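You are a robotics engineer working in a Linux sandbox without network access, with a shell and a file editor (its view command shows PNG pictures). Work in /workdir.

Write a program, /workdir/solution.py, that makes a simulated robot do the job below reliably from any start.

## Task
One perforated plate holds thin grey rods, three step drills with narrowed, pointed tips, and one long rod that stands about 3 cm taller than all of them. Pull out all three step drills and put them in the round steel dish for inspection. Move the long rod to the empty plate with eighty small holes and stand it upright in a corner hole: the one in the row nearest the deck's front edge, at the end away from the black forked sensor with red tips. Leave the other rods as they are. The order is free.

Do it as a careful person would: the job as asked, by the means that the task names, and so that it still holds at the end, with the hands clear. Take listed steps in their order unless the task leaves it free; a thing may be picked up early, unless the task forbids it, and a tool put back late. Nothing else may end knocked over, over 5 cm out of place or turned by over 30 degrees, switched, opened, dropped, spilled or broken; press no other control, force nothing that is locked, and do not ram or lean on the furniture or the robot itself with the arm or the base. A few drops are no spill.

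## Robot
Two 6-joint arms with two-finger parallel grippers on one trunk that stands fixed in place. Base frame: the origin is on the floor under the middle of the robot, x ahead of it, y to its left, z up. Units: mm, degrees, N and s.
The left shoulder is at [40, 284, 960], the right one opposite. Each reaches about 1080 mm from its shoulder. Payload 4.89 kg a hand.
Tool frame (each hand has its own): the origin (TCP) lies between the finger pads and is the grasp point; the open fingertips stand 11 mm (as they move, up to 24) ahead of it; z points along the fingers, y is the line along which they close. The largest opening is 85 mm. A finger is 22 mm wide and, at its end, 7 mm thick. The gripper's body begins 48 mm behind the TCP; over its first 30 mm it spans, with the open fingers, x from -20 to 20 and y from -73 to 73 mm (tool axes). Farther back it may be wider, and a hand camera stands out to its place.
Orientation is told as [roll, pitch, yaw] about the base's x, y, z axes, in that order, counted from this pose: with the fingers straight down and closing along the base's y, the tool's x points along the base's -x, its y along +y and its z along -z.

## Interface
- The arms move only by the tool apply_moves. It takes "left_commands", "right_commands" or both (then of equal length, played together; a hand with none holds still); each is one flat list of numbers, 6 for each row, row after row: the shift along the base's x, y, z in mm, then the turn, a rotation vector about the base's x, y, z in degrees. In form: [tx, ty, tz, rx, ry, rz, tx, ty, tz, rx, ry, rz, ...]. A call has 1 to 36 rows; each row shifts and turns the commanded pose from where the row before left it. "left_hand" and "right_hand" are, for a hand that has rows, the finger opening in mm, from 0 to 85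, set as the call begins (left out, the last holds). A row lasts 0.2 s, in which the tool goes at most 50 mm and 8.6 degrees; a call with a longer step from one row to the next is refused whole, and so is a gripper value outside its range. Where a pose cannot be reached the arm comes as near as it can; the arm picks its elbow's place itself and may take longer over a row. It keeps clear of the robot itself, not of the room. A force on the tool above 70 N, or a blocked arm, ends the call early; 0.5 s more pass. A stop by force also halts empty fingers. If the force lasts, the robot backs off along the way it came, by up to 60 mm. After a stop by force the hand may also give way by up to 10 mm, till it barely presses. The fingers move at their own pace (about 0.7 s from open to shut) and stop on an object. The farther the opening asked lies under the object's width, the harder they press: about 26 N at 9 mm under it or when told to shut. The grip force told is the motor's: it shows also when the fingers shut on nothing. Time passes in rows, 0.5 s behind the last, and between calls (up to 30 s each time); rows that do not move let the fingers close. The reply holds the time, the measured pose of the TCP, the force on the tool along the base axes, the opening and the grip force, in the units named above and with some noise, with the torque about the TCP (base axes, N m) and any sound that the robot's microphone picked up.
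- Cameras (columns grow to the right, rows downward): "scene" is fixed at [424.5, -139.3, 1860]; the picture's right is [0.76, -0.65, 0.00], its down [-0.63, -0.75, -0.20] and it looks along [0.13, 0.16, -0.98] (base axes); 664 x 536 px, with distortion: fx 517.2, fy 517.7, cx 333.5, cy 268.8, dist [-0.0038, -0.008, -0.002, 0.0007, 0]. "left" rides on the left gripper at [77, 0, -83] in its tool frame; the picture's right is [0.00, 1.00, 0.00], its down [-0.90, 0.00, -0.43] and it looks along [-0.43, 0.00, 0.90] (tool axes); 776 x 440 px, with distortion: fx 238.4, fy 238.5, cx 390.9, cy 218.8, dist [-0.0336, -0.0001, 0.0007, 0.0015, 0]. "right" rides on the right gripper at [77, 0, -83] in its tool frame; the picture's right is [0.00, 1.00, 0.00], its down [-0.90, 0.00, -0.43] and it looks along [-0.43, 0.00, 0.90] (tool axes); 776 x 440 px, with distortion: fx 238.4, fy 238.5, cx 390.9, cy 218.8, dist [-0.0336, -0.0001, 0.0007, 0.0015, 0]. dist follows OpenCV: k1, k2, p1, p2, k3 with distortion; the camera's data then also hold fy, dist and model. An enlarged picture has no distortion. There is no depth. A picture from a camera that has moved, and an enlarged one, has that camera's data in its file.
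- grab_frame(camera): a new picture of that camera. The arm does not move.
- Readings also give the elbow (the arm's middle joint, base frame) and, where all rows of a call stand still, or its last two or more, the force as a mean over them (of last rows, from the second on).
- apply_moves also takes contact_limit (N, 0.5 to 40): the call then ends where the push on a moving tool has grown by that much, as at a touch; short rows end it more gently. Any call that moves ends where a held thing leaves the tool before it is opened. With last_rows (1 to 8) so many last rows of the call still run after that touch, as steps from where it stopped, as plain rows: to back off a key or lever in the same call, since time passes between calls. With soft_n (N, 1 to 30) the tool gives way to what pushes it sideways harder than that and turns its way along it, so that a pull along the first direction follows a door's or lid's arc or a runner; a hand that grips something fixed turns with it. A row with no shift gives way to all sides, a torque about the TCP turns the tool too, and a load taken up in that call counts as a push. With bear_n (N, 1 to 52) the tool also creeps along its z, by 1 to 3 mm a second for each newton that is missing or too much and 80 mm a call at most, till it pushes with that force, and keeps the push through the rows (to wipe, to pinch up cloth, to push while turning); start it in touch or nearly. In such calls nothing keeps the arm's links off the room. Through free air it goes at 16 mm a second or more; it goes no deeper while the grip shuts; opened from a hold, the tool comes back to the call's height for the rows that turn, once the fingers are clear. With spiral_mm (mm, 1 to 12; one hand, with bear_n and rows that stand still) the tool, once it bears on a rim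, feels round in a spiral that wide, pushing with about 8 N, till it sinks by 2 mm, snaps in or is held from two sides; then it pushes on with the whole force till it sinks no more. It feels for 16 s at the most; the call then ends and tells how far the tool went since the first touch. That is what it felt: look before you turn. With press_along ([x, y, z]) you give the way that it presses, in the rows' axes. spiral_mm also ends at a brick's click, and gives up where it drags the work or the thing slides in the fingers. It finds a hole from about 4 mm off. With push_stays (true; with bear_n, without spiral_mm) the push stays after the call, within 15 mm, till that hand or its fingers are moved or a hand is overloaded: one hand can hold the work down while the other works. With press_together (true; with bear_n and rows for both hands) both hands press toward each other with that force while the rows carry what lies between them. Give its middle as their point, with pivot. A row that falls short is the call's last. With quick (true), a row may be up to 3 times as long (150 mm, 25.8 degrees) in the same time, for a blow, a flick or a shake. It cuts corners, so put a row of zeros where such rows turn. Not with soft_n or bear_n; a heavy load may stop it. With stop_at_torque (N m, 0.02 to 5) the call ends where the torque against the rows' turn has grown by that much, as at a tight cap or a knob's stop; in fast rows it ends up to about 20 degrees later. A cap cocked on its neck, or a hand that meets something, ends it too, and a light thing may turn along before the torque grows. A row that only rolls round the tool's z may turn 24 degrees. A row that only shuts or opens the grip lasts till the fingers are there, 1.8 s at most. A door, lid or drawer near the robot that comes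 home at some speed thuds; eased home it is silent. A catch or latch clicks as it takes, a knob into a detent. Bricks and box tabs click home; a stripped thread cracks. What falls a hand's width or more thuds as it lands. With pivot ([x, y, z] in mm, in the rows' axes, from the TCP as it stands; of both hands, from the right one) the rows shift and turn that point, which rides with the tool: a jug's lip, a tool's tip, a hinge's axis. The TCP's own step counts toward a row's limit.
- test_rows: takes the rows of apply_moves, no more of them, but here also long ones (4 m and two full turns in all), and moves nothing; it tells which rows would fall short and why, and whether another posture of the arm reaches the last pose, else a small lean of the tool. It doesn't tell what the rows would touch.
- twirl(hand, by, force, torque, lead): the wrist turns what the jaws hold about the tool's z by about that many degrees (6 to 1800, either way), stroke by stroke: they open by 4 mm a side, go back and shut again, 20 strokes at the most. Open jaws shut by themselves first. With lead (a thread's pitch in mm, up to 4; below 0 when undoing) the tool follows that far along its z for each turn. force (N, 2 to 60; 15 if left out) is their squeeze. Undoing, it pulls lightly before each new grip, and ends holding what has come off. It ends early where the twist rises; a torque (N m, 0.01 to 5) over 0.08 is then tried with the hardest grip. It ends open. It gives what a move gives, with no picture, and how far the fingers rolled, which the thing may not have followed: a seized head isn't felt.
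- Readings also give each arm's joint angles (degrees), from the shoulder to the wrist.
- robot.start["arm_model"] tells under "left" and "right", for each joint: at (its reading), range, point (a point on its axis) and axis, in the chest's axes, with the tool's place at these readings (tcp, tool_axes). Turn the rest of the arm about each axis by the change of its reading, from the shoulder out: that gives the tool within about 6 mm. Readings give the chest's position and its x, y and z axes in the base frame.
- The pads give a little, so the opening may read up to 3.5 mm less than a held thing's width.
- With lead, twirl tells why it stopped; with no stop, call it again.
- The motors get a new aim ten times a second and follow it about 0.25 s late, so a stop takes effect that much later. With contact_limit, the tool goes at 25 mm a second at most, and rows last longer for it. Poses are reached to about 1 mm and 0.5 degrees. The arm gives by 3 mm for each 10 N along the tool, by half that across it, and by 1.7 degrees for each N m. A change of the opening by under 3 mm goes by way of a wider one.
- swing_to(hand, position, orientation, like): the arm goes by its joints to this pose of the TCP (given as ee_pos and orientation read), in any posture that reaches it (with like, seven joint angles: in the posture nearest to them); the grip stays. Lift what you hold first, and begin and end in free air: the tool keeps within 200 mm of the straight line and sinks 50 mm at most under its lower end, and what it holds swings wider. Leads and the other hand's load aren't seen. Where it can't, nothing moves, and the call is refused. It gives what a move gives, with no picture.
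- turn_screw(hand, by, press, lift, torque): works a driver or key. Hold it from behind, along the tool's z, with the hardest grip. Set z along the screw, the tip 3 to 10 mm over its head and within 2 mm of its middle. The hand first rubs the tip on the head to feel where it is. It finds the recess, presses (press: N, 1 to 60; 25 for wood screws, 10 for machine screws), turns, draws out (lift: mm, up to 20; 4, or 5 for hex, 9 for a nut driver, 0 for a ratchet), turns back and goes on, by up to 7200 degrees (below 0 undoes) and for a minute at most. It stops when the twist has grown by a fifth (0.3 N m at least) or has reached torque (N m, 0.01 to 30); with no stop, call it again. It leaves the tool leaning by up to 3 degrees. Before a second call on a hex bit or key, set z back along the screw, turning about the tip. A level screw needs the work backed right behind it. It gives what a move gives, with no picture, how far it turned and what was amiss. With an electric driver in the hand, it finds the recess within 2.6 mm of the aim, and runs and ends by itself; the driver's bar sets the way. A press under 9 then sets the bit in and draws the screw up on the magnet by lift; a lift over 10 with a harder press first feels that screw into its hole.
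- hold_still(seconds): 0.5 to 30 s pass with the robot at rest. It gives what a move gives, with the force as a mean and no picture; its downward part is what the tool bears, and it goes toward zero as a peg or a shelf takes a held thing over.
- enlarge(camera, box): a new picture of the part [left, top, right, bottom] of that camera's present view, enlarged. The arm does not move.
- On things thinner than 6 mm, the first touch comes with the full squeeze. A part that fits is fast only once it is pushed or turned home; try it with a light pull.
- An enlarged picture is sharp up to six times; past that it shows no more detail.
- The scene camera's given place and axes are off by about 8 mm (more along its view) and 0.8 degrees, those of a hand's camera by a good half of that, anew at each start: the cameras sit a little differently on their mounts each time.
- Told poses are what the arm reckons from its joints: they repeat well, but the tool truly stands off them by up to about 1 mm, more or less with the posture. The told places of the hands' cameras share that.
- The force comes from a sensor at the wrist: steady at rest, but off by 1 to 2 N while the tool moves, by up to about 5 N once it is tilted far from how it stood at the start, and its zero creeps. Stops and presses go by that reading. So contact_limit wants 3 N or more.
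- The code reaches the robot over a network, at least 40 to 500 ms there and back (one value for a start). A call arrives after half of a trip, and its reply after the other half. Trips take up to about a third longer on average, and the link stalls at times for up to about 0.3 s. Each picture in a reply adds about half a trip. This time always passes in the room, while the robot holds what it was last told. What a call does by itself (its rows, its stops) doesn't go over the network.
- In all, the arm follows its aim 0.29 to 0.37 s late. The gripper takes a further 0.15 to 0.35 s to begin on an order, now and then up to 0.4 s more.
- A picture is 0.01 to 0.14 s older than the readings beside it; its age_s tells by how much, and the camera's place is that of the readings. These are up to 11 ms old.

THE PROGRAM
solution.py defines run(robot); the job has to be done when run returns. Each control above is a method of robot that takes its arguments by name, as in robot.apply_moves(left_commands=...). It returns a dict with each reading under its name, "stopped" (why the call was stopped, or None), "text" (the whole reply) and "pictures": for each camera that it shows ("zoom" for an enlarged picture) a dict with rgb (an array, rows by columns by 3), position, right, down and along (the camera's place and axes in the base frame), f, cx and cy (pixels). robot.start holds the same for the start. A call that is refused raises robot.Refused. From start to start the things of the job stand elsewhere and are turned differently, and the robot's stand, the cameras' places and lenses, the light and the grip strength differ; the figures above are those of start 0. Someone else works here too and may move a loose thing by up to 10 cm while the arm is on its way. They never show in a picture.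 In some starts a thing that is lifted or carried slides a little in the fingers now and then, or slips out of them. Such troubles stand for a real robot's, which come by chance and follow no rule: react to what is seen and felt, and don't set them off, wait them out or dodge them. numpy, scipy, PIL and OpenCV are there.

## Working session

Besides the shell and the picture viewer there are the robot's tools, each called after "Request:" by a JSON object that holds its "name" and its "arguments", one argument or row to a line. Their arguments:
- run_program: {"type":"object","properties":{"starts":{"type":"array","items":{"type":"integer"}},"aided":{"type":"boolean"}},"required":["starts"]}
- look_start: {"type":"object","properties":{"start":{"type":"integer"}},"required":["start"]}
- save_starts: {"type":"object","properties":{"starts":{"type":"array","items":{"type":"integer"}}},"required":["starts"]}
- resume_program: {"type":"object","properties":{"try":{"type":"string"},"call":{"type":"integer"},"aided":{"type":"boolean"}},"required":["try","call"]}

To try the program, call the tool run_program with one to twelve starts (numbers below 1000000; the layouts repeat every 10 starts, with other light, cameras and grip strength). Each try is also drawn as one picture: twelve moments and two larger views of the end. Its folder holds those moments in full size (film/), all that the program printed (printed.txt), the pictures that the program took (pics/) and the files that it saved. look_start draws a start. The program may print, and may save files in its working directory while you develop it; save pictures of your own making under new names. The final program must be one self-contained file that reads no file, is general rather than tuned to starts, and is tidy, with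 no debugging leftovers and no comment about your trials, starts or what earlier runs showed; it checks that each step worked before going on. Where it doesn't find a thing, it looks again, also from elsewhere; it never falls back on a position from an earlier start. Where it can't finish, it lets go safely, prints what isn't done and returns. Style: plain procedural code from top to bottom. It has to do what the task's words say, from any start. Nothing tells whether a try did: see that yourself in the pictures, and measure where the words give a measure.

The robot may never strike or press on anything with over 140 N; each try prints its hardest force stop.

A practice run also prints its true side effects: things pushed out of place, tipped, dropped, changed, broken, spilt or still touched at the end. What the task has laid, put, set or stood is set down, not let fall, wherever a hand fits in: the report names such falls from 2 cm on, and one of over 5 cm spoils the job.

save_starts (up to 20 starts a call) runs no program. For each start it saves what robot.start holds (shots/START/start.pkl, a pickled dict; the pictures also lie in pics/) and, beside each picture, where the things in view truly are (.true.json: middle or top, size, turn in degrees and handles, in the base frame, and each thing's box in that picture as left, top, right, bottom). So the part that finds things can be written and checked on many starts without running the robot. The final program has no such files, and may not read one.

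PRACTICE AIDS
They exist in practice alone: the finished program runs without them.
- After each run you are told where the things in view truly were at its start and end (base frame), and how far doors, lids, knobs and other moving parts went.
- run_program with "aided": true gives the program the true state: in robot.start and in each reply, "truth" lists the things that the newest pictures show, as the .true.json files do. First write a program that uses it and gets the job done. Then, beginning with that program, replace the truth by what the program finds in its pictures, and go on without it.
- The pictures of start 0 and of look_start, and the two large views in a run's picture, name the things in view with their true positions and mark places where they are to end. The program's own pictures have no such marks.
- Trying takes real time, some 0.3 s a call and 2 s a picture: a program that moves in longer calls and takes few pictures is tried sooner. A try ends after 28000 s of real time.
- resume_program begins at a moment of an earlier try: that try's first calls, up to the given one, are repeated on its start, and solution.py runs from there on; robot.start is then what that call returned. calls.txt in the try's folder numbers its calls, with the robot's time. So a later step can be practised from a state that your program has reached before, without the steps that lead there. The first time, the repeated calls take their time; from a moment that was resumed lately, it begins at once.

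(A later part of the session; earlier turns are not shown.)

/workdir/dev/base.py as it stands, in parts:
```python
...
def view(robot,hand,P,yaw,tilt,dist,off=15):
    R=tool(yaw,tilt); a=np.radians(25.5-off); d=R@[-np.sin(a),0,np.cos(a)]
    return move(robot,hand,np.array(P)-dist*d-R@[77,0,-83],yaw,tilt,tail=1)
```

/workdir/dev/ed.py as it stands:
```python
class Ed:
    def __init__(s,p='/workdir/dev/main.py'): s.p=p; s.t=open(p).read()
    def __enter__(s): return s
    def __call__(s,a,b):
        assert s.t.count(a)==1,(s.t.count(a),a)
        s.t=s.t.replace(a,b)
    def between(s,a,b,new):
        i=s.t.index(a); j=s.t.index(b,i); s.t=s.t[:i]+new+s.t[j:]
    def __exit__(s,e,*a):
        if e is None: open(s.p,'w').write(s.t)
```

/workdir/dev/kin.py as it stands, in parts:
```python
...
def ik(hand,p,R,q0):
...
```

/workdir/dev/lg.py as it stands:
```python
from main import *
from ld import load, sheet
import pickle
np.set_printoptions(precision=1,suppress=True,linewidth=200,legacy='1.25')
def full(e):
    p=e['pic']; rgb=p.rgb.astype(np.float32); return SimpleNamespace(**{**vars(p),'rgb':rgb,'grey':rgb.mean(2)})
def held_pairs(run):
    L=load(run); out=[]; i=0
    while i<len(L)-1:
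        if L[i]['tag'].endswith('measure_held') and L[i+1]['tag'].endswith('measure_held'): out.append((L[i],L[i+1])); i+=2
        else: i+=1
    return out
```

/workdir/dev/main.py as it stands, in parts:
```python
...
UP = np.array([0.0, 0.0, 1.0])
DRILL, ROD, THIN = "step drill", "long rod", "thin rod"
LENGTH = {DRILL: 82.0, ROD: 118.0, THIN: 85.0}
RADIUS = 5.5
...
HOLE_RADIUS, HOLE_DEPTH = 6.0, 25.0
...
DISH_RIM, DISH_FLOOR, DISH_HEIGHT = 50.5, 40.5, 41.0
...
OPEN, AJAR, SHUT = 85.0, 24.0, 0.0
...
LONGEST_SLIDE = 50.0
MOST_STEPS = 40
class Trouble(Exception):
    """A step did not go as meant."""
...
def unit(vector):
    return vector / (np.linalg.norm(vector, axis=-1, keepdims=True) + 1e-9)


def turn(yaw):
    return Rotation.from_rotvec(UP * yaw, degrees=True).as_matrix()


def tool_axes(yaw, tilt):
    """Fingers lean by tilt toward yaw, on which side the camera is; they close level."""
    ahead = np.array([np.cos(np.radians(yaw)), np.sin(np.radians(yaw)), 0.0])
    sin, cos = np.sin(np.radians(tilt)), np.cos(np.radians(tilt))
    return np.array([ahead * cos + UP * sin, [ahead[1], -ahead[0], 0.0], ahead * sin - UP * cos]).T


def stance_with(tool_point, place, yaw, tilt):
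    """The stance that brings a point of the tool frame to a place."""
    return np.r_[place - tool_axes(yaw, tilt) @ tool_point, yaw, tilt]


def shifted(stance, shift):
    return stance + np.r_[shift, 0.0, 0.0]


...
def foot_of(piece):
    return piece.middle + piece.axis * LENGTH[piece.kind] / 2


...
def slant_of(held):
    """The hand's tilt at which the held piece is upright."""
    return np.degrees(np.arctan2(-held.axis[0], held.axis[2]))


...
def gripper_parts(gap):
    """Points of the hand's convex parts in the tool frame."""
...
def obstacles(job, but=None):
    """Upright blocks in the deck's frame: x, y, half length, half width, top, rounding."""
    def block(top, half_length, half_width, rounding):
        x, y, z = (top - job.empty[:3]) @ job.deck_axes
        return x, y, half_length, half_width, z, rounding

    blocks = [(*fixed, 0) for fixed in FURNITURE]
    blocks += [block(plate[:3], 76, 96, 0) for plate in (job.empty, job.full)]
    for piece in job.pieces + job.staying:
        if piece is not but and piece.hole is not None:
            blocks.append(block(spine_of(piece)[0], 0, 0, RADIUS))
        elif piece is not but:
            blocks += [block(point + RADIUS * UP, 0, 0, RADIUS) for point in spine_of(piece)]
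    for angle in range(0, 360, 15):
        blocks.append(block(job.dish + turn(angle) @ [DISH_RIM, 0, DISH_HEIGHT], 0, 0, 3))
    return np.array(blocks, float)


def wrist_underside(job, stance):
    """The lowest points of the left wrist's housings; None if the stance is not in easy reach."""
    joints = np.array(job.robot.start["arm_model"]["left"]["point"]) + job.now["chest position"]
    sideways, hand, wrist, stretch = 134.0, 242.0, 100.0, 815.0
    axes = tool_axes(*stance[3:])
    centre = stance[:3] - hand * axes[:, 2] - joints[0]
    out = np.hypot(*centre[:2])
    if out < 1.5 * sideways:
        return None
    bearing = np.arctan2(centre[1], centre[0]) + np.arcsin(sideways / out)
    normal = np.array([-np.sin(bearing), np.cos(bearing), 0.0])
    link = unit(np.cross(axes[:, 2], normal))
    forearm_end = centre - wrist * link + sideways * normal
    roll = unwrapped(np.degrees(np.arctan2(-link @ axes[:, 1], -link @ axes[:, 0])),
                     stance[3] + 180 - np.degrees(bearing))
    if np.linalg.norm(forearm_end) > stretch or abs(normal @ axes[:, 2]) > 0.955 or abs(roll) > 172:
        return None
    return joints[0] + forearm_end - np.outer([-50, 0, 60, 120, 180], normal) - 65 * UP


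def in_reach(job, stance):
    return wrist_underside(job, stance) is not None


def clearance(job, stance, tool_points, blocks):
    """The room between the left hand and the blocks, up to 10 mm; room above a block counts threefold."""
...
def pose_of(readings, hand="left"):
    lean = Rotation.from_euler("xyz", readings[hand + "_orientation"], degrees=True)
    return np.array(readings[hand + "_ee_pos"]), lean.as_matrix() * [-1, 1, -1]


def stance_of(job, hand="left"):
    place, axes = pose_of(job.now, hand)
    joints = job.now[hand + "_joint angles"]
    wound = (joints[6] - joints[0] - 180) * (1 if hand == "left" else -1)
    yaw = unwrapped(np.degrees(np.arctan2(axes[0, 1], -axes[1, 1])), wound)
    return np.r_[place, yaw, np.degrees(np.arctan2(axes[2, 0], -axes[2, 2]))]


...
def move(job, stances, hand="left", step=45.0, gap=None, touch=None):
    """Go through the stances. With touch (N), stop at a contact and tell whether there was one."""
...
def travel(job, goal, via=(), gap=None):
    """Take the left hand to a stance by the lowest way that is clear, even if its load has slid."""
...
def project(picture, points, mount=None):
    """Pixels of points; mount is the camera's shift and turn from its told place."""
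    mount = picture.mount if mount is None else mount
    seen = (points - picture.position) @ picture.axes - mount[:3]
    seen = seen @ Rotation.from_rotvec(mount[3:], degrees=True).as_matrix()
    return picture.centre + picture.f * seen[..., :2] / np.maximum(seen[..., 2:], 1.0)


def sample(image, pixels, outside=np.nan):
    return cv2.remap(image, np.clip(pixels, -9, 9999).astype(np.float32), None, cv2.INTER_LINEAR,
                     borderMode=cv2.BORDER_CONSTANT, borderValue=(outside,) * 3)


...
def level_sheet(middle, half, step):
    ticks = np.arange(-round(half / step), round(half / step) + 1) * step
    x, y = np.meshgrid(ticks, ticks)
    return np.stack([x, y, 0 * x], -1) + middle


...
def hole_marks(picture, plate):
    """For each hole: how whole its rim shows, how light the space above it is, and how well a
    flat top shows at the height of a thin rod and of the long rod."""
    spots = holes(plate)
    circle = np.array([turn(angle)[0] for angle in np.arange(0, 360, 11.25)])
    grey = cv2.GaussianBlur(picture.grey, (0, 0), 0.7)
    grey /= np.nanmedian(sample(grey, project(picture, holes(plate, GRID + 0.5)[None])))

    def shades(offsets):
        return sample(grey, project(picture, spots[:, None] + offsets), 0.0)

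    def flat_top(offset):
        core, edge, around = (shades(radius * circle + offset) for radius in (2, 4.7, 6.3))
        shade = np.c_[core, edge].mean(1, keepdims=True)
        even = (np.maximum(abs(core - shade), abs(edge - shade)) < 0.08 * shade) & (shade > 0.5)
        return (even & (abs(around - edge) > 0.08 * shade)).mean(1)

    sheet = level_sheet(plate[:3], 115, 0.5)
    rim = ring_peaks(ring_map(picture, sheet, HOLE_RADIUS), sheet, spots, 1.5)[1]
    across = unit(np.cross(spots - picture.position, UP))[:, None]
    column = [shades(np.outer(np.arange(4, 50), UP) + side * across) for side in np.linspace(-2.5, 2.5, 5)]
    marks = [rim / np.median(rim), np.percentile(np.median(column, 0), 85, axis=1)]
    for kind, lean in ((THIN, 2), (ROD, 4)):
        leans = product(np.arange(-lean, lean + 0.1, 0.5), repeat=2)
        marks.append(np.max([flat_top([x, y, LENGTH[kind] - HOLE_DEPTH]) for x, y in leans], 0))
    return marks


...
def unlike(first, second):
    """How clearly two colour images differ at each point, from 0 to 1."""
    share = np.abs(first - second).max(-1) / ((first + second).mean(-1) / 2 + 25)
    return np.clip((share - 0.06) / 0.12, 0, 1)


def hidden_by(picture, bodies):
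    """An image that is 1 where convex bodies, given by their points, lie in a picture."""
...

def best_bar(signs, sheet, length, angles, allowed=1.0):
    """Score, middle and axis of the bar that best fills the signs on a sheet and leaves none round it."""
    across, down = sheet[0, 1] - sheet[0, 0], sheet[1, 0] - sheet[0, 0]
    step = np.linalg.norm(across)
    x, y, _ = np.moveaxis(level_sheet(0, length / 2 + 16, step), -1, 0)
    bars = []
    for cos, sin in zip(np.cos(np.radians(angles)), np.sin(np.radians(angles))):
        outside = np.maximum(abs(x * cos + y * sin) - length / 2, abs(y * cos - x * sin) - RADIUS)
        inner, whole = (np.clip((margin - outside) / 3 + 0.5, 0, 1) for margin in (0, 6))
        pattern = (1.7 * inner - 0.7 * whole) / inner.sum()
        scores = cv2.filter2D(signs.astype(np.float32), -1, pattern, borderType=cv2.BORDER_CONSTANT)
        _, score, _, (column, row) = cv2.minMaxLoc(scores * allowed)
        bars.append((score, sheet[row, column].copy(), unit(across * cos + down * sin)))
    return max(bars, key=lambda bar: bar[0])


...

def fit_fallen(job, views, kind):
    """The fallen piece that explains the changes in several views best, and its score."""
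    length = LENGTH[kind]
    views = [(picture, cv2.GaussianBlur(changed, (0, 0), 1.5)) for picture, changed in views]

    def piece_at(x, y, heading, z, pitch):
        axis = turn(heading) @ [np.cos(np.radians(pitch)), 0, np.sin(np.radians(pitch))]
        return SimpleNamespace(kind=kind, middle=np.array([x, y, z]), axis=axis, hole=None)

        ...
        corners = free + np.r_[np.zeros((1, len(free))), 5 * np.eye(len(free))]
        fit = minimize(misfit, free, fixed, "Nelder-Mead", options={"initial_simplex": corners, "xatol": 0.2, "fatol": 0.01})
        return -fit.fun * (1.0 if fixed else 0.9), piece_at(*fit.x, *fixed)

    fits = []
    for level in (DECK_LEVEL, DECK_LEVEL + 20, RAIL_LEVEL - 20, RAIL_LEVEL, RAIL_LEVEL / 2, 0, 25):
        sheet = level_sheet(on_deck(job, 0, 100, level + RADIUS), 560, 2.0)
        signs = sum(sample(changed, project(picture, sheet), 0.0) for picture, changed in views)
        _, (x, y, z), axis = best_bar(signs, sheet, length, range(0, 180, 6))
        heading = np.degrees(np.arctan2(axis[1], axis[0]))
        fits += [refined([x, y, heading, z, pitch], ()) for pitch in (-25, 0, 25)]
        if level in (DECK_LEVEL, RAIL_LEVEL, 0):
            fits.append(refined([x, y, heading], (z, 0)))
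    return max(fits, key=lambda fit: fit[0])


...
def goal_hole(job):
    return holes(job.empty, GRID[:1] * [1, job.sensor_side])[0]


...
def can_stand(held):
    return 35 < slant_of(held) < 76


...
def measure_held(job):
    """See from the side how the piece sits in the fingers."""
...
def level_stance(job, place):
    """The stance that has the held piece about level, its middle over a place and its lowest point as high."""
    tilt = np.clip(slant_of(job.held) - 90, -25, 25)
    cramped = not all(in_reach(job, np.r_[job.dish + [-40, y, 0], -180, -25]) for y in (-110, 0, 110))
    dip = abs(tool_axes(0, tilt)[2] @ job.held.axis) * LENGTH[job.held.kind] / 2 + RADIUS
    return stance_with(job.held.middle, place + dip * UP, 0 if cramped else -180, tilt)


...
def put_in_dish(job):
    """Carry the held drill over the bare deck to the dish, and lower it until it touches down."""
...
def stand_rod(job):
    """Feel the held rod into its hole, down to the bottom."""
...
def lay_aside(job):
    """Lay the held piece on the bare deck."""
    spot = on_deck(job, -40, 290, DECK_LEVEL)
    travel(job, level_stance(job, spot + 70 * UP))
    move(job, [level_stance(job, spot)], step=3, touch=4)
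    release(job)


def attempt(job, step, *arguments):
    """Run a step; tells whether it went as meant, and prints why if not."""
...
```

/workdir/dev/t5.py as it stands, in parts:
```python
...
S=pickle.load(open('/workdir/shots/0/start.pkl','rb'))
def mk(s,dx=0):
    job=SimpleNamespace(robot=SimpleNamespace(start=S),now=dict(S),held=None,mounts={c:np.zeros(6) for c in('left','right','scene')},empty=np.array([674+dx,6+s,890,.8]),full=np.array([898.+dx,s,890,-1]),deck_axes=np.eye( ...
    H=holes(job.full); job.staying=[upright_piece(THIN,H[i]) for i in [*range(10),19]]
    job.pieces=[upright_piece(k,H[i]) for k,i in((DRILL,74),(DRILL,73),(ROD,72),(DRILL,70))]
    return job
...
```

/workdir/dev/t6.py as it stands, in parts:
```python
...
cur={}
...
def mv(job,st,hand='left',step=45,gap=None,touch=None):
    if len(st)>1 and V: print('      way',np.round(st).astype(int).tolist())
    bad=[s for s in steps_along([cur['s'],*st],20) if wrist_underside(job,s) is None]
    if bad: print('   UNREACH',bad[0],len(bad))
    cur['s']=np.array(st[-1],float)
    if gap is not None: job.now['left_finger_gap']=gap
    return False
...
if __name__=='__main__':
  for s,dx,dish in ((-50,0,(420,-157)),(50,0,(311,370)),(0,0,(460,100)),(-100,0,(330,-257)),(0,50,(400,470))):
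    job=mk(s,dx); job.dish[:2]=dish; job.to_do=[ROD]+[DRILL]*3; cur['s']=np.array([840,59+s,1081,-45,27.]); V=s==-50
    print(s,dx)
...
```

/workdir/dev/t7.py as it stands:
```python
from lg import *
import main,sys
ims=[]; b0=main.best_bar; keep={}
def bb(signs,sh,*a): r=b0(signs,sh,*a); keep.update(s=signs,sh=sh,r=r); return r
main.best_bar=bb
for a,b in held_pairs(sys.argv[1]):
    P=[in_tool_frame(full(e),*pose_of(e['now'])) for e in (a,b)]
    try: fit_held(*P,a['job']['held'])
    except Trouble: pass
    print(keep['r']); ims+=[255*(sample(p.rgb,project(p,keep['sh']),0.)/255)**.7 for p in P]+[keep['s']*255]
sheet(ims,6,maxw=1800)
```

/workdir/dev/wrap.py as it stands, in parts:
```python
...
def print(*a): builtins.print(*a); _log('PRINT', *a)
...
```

View /tmp/m.png

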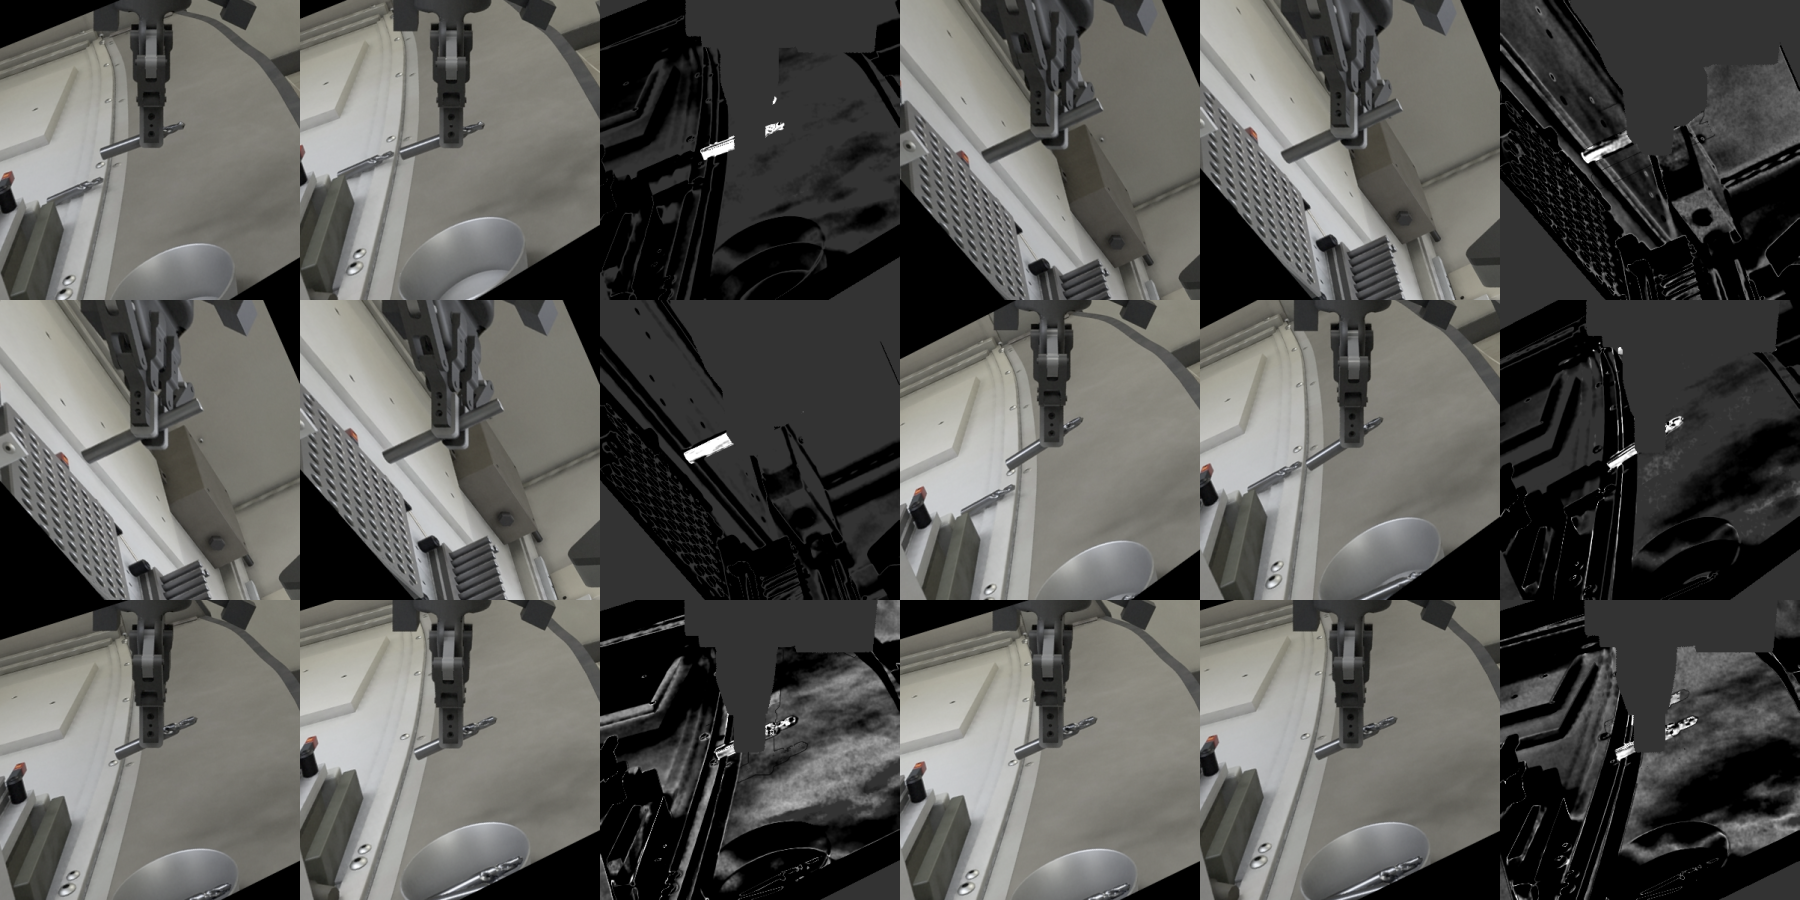

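```bash
cd /workdir/dev && python - <<'E'
from ed import Ed
with Ed() as r:
    r.between("def best_bar(","def fit_fallen",'''def exposed_like(rgb, other):
    """A colour image with the brightness of another one of the same view."""
    return rgb * np.median((other + 5) / (rgb + 5), axis=(0, 1))


def best_bar(signs, sheet, length, angles, surround, allowed=1.0):
    """Score, middle and axis of the bar that covers most signs on a sheet; surround weighs those round it."""
    across, down = sheet[0, 1] - sheet[0, 0], sheet[1, 0] - sheet[0, 0]
    x, y, _ = np.moveaxis(level_sheet(0, length / 2 + 16, np.linalg.norm(across)), -1, 0)
    bars = []
    for cos, sin in zip(np.cos(np.radians(angles)), np.sin(np.radians(angles))):
        outside = np.maximum(abs(x * cos + y * sin) - length / 2, abs(y * cos - x * sin) - RADIUS)
        inner, whole = (np.clip((margin - outside) / 3 + 0.5, 0, 1) for margin in (0, 6))
        pattern = (inner + surround * (whole - inner)) / inner.sum()
        scores = cv2.filter2D(signs.astype(np.float32), -1, pattern, borderType=cv2.BORDER_CONSTANT)
        _, score, _, (column, row) = cv2.minMaxLoc(scores * allowed)
        bars.append((score, sheet[row, column].copy(), unit(across * cos + down * sin)))
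    return max(bars, key=lambda bar: bar[0])


def fit_held(first, second, held):
    """The piece between the pads, as what has moved with the hand between two side views."""
    sheet = level_sheet(np.array([0.0, 30.0, 0.0]), 140, 0.7)[..., [0, 2, 1]]
    pixels = [project(picture, sheet) for picture in (first, second)]
    (before, behind_after), (behind_before, after) = (
        [cv2.GaussianBlur(sample(rgb, place, 0.0), (0, 0), 1.5) for place in pixels]
        for rgb in (exposed_like(first.rgb, second.rgb), second.rgb))
    moved = np.minimum(unlike(before, behind_before), unlike(after, behind_after))
    stayed = unlike(before, np.clip(before, cv2.erode(after, None), cv2.dilate(after, None)))
    signs = moved * (1 - stayed) - 0.6 * stayed - 0.1
    signs[sample(hidden_by(first, gripper_parts(2 * RADIUS)), pixels[0], 1.0) > 0] = 0
    length = LENGTH[held.kind]
    near_pads = np.linalg.norm(sheet - 10 * UP, axis=2) < length / 2 + 15
    score, middle, axis = best_bar(signs, sheet, length, 90 + slant_of(held) + np.arange(-80, 81), 0, near_pads)
    if score < 0.08 or np.linalg.norm(np.cross(middle - 10 * UP, axis)) > 22:
        raise Trouble(f"the {held.kind} does not show between the fingers")
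    return SimpleNamespace(kind=held.kind, middle=middle, axis=axis)


def changes(job, station, picture):
    """Where a picture differs from the station's first one, but for the hand and known things."""
    rows, columns = np.indices(picture.grey.shape)
    rays = np.dstack([(np.dstack([columns, rows]) - picture.centre) / picture.f, np.ones_like(rows)])
    pixels = project(station.first, picture.position + 300 * rays @ picture.axes.T, np.zeros(6))
    old = sample(station.first.rgb, np.clip(pixels, 0, [columns.max(), rows.max()]), 0.0)
    old, new = (cv2.GaussianBlur(rgb, (0, 0), 1) for rgb in (exposed_like(old, picture.rgb), picture.rgb))
    nearest = np.clip(new, cv2.erode(old, None), cv2.dilate(old, None))
    place, axes = pose_of(job.now)
    bodies = [part @ axes.T + place for part in gripper_parts(OPEN)[:8]]
    cylinders = [(piece.hole, RADIUS + 2, LENGTH[piece.kind] - HOLE_DEPTH) for piece in job.once_standing]
    cylinders += [(dish, DISH_RIM + 2, DISH_HEIGHT) for dish in (job.first_dish, job.dish)]
    bodies += [foot + np.r_[radius * CIRCLE, radius * CIRCLE + height * UP] for foot, radius, height in cylinders]
    return unlike(new, nearest) * (1 - hidden_by(picture, bodies))


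''')
    r("best_bar(signs, sheet, length, range(0, 180, 6))","best_bar(signs, sheet, length, range(0, 180, 6), -0.7)")
    r("    circle = np.array([turn(angle)[0] for angle in np.arange(0, 360, 11.25)])\n","")
    r("shades(radius * circle + offset)","shades(radius * CIRCLE + offset)")
    r('DRILL, ROD, THIN =','CIRCLE = np.array([(np.cos(angle), np.sin(angle), 0.0) for angle in np.arange(32) * np.pi / 16])\nDRILL, ROD, THIN =')
    r("""    for angle in range(0, 360, 15):
        blocks.append(block(job.dish + turn(angle) @ [DISH_RIM, 0, DISH_HEIGHT], 0, 0, 3))
""","""    blocks += [block(point, 0, 0, 3) for point in job.dish + DISH_RIM * CIRCLE + DISH_HEIGHT * UP]
""")
E
sed -i "s/keep\['s'\]\*255/keep['s']*127+127/" t7.py; python t7.py 006_start1
python - <<'E'
from t6 import *
print(S['arm_model']['left']['range'])
job=mk(50); job.dish[:2]=348,370; job.to_do=[DRILL]; job.pieces=job.pieces[1:]
job.held=SimpleNamespace(kind=DRILL,middle=np.array([-7.5,0,20.6]),axis=np.array([-.94,0,.342]))
job.now['left_finger_gap']=10.8; cur['s']=np.array([955.2,56.8,1025.1,-78.,70.])
c0=main.clearance; seen=set()
def c(job,st,p,b):
    r=c0(job,st,p,b)
    if r<=8: seen.add(str(st[[0,1,3,4]])+str(r))
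    return r
main.clearance=c
try: put_in_dish(job)
except Trouble as t: print(t,seen)
E
```

```text
(0.4134909212589264, array([-6.3,  0. , 20.2]), array([-0.9,  0. ,  0.3]))
(0.34153062105178833, array([-9.1,  0. , 16. ]), array([-0.9,  0. ,  0.4]))
(0.3428669571876526, array([-7.7,  0. , 15.3]), array([-0.9,  0. ,  0.4]))
(0.40198102593421936, array([-4.9,  0. , 23. ]), array([-0.8,  0. ,  0.5]))
(0.41490843892097473, array([ 5.6,  0. , 18.1]), array([-0.9,  0. ,  0.4]))
(0.4228975176811218, array([ 5.6,  0. , 18.1]), array([-0.9,  0. ,  0.4]))
[[-170.0, 170.0], [-95.0, 112.0], [0.0, 0.0], [2.0, 164.0], [-66.0, 273.0], [-170.0, 170.0], [-175.0, 175.0]]
there is no clear way for the hand {'[848. 132. -78.  70.]7.832675006139368', '[841.5 136.5 -78.   70. ]5.064990058404941', '[558.  311.   -5.2 -14. ]-inf', '[614.  296.   -4.9 -14.4]-inf', '[860.4 123.2 -78.   70. ]3.359764793633076'}
```

```bash
cd /workdir/dev && python - <<'E'
from t5 import *
import kin
print(np.array(S['arm_model']['left']['point'])); print(np.array(S['arm_model']['left']['axis']))
job=mk(50)
for st in ([614,296,950,-5,-14],[558,311,950,-5,-14],[558,311,950,-25,-14],[348,370,880,-30,-20],[348,470,880,-30,-20],[311,284,830,-30,-20],[348,370,830,-180,-20],[311,284,830,-180,-20],[311,284,830,-330,-20],[348,470,830,-330,-20]):
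    st=np.array(st,float); q,e=kin.ik('left',st[:3],tool_axes(*st[3:]),[10,20,0,90,100,90,st[3]+190]); print(st,q.round(),round(e),in_reach(job,st))
E
```

```text
[[ 60.  420.    0. ]
 [ 39.6 283.5   0. ]
 [ 39.6 283.5   0. ]
 [ 49.7 414.5 424.9]
 [437.  356.7 444.2]
 [418.2 231.1 444.2]
 [517.2 216.3 344.3]]
[[ 0.   0.  -1. ]
 [ 0.1  1.   0. ]
 [ 0.   0.   0. ]
 [ 0.1  1.   0. ]
 [-0.1 -1.   0. ]
 [ 1.  -0.1  0. ]
 [-0.   0.   1. ]]
[614. 296. 950.  -5. -14.] [ -0.  21.   0.  91.  98.  91. 175.] 0 False
[558. 311. 950.  -5. -14.] [ -2.  13.   0. 101. 101.  92. 173.] 0 False
[558. 311. 950. -25. -14.] [ -0.  13.   0. 102. 102.  96. 156.] 0 True
[348. 370. 880. -30. -20.] [ -7.  -7.   0. 136. 113. 102. 145.] 0 True
[348. 470. 880. -30. -20.] [-23.  -9.   0. 139. 118. 106. 128.] 0 True
[311. 284. 830. -30. -20.] [  7.  -1.   0. 140. 120.  98. 159.] 0 True
[ 348.  370.  830. -180.  -20.] [-23. -17.   0. 164. 164.  83. -22.] 15 True
[ 311.  284.  830. -180.  -20.] [  3. -14.   0. 164. 169.  92.   3.] 13 True
[ 311.  284.  830. -330.  -20.] [  -7.   -6.    0.  145.  120.   82. -158.] 0 True
[ 348.  470.  830. -330.  -20.] [ -35.   -1.    0.  139.  119.   92. -185.] 0 False
```

```bash
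cd /workdir/dev && python - <<'E'
from ed import Ed
with Ed() as r:
    r("    sideways, hand, wrist, stretch = 134.0, 242.0, 100.0, 815.0\n","    sideways, hand, wrist = 134.0, 242.0, 100.0\n")
    r("if np.linalg.norm(forearm_end) > stretch or","if not 135 < np.linalg.norm(forearm_end) < 815 or")
    r.between("def level_stance","def put_in_dish",'''def level_stance(job, place):
    """The stance that has the held piece about level, its middle over a place and its lowest point as high."""
    tilt = np.clip(slant_of(job.held) - 90, -25, 25)
    round_dish = [job.dish + [x, y, 20] for x, y in product((-30, 30), (-120, 0, 120))]
    yaw = max((-180, -25, -40, -55), key=lambda yaw: sum(in_reach(job, np.r_[spot, yaw, tilt]) for spot in round_dish))
    dip = abs(tool_axes(yaw, tilt)[2] @ job.held.axis) * LENGTH[job.held.kind] / 2 + RADIUS
    return stance_with(job.held.middle, place + dip * UP, yaw, tilt)


def seat_stance(job):
    """A clear stance that has the held rod at the bottom of the goal hole, or None."""
    points, blocks = np.concatenate(gripper_parts(AJAR)), obstacles(job)
    for yaw in (-35, -50, -65, -90, -135, -180):
        seat = stance_with(foot_of(job.held), goal_hole(job) - HOLE_DEPTH * UP, yaw, slant_of(job.held))
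        if clearance(job, seat, points, blocks) > 8:
            return seat
    return None


''')
    r.between("def stand_rod","    if abs(stance_of(job)[2] - seat[2]",'''def stand_rod(job):
    """Feel the held rod into its hole, down to the bottom; if the grip does not allow it, lay it aside."""
    seat = seat_stance(job)
    if seat is not None:
        travel(job, shifted(seat, (HOLE_DEPTH + LONGEST_SLIDE + 20) * UP))
        measure_held(job)
        seat = seat_stance(job)
    if seat is None:
        lay_aside(job)
        return
    move(job, [shifted(seat, (HOLE_DEPTH + 40) * UP)], step=15)
    move(job, [shifted(seat, -2 * UP)], step=3, touch=4)
''')
    r('''def can_stand(held):
    return 35 < slant_of(held) < 76


''','')
    r("merit -= 5 * (piece.kind == ROD and not can_stand(held))","merit -= 5 * (piece.kind == ROD and (slant_of(held) > 76 or along < -10))")
E
sed -i 's/(0,50,(400,470)))/(0,0,(300,150)),(50,0,(300,250)),(50,0,(348,470)))/; s/(-100,0,(330,-257))/(-50,0,(330,-257))/; s/V=s==-50/V=0/' t6.py; python t6.py | cut -c1-60 | paste - - - - -; cat main.py wrap.py > ../solution.py
```

```text
-50 0	   step drill [ 955.2  -43.2 1025.1  -78.    70. ] [-7.5  0.	   step drill [ 953.8  -60.7 1025.1  -74.    70. ] [-7.5  0.	   long rod [ 953.7  -85.8 1041.4  -62.    65. ] [-7.3  0.  	   step drill [ 949.7 -113.6 1026.4  -62.    60. ] [-4.9  0.
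50 0	   step drill [ 955.2   56.8 1025.1  -78.    70. ] [-7.5  0.	   long rod [ 957.2   15.2 1040.4  -84.    70. ] [-7.5  0.  	   step drill [ 952.1   38.7 1025.1  -68.    70. ] [-7.5  0.	   step drill [ 953.5  -12.1 1025.1  -76.    70. ] [-7.5  0.
0 0	   step drill [ 955.2    6.8 1025.1  -78.    70. ] [-7.5  0.	   long rod [ 956.2  -34.9 1041.4  -78.    65. ] [-7.3  0.  	   step drill [ 952.1  -11.3 1025.1  -68.    70. ] [-7.5  0.	   step drill [ 953.5  -62.1 1025.1  -76.    70. ] [-7.5  0.
-50 0	   step drill [ 955.2  -43.2 1025.1  -78.    70. ] [-7.5  0.	   step drill [ 953.8  -60.7 1025.1  -74.    70. ] [-7.5  0.	   long rod [ 953.7  -85.8 1041.4  -62.    65. ] [-7.3  0.  	   step drill [ 949.7 -113.6 1026.4  -62.    60. ] [-4.9  0.
0 0	   step drill [ 955.2    6.8 1025.1  -78.    70. ] [-7.5  0.	   long rod [ 956.2  -34.9 1041.4  -78.    65. ] [-7.3  0.  	   step drill [ 952.1  -11.3 1025.1  -68.    70. ] [-7.5  0.	   step drill [ 953.5  -62.1 1025.1  -76.    70. ] [-7.5  0.
50 0	   step drill [ 955.2   56.8 1025.1  -78.    70. ] [-7.5  0.	   long rod [ 957.2   15.2 1040.4  -84.    70. ] [-7.5  0.  	   step drill [ 952.1   38.7 1025.1  -68.    70. ] [-7.5  0.	   step drill [ 953.5  -12.1 1025.1  -76.    70. ] [-7.5  0.
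50 0	   step drill [ 955.2   56.8 1025.1  -78.    70. ] [-7.5  0.	   long rod [ 957.2   15.2 1040.4  -84.    70. ] [-7.5  0.  	   step drill [ 952.1   38.7 1025.1  -68.    70. ] [-7.5  0.	   step drill [ 953.5  -12.1 1025.1  -76.    70. ] [-7.5  0.
```

```bash
cd /workdir/dev && python - <<'E'
from ed import Ed
with Ed() as r:
    r("room = clearance(job, stance, np.concatenate(gripper_parts(gap)), blocks)","room = clearance(job, stance, np.concatenate(gripper_parts(gap) + gripper_parts(2 * RADIUS)[:6]), blocks)")
    r("""        for _ in range(MOST_STEPS):
            if job.held:
""","""        troubles = 0
        for _ in range(MOST_STEPS):
            if job.held and troubles > 3:
                step = lay_aside
            elif job.held:
""")
    r("""            if not attempt(job, step) or not job.held:
                attempt(job, back_off)
""","""            troubles = 0 if attempt(job, step) else troubles + 1
            if troubles or not job.held:
                attempt(job, back_off)
            if troubles > 6:
                break
""")
E
python t6.py | cut -c1-50 | paste - - - - - | head -3; cat main.py wrap.py > ../solution.py
```

```text
-50 0	   step drill [ 954.5  -39.8 1023.7  -78.    70. ]	   step drill [ 952.2  -57.5 1023.7  -72.    70. ]	   long rod [ 953.7  -85.8 1041.4  -62.    65. ] [	   step drill [ 949.7 -113.6 1026.4  -62.    60. ]
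50 0	   step drill [ 954.5   60.2 1023.7  -78.    70. ]	   step drill [ 952.2   42.5 1023.7  -72.    70. ]	   long rod [ 953.7   14.2 1041.4  -62.    65. ] [	   step drill [ 953.5  -12.1 1025.1  -76.    70. ]
0 0	   step drill [ 954.5   10.2 1023.7  -78.    70. ]	   step drill [ 952.2   -7.5 1023.7  -72.    70. ]	   long rod [ 953.7  -35.8 1041.4  -62.    65. ] [	   step drill [ 953.5  -62.1 1025.1  -76.    70. ]
```

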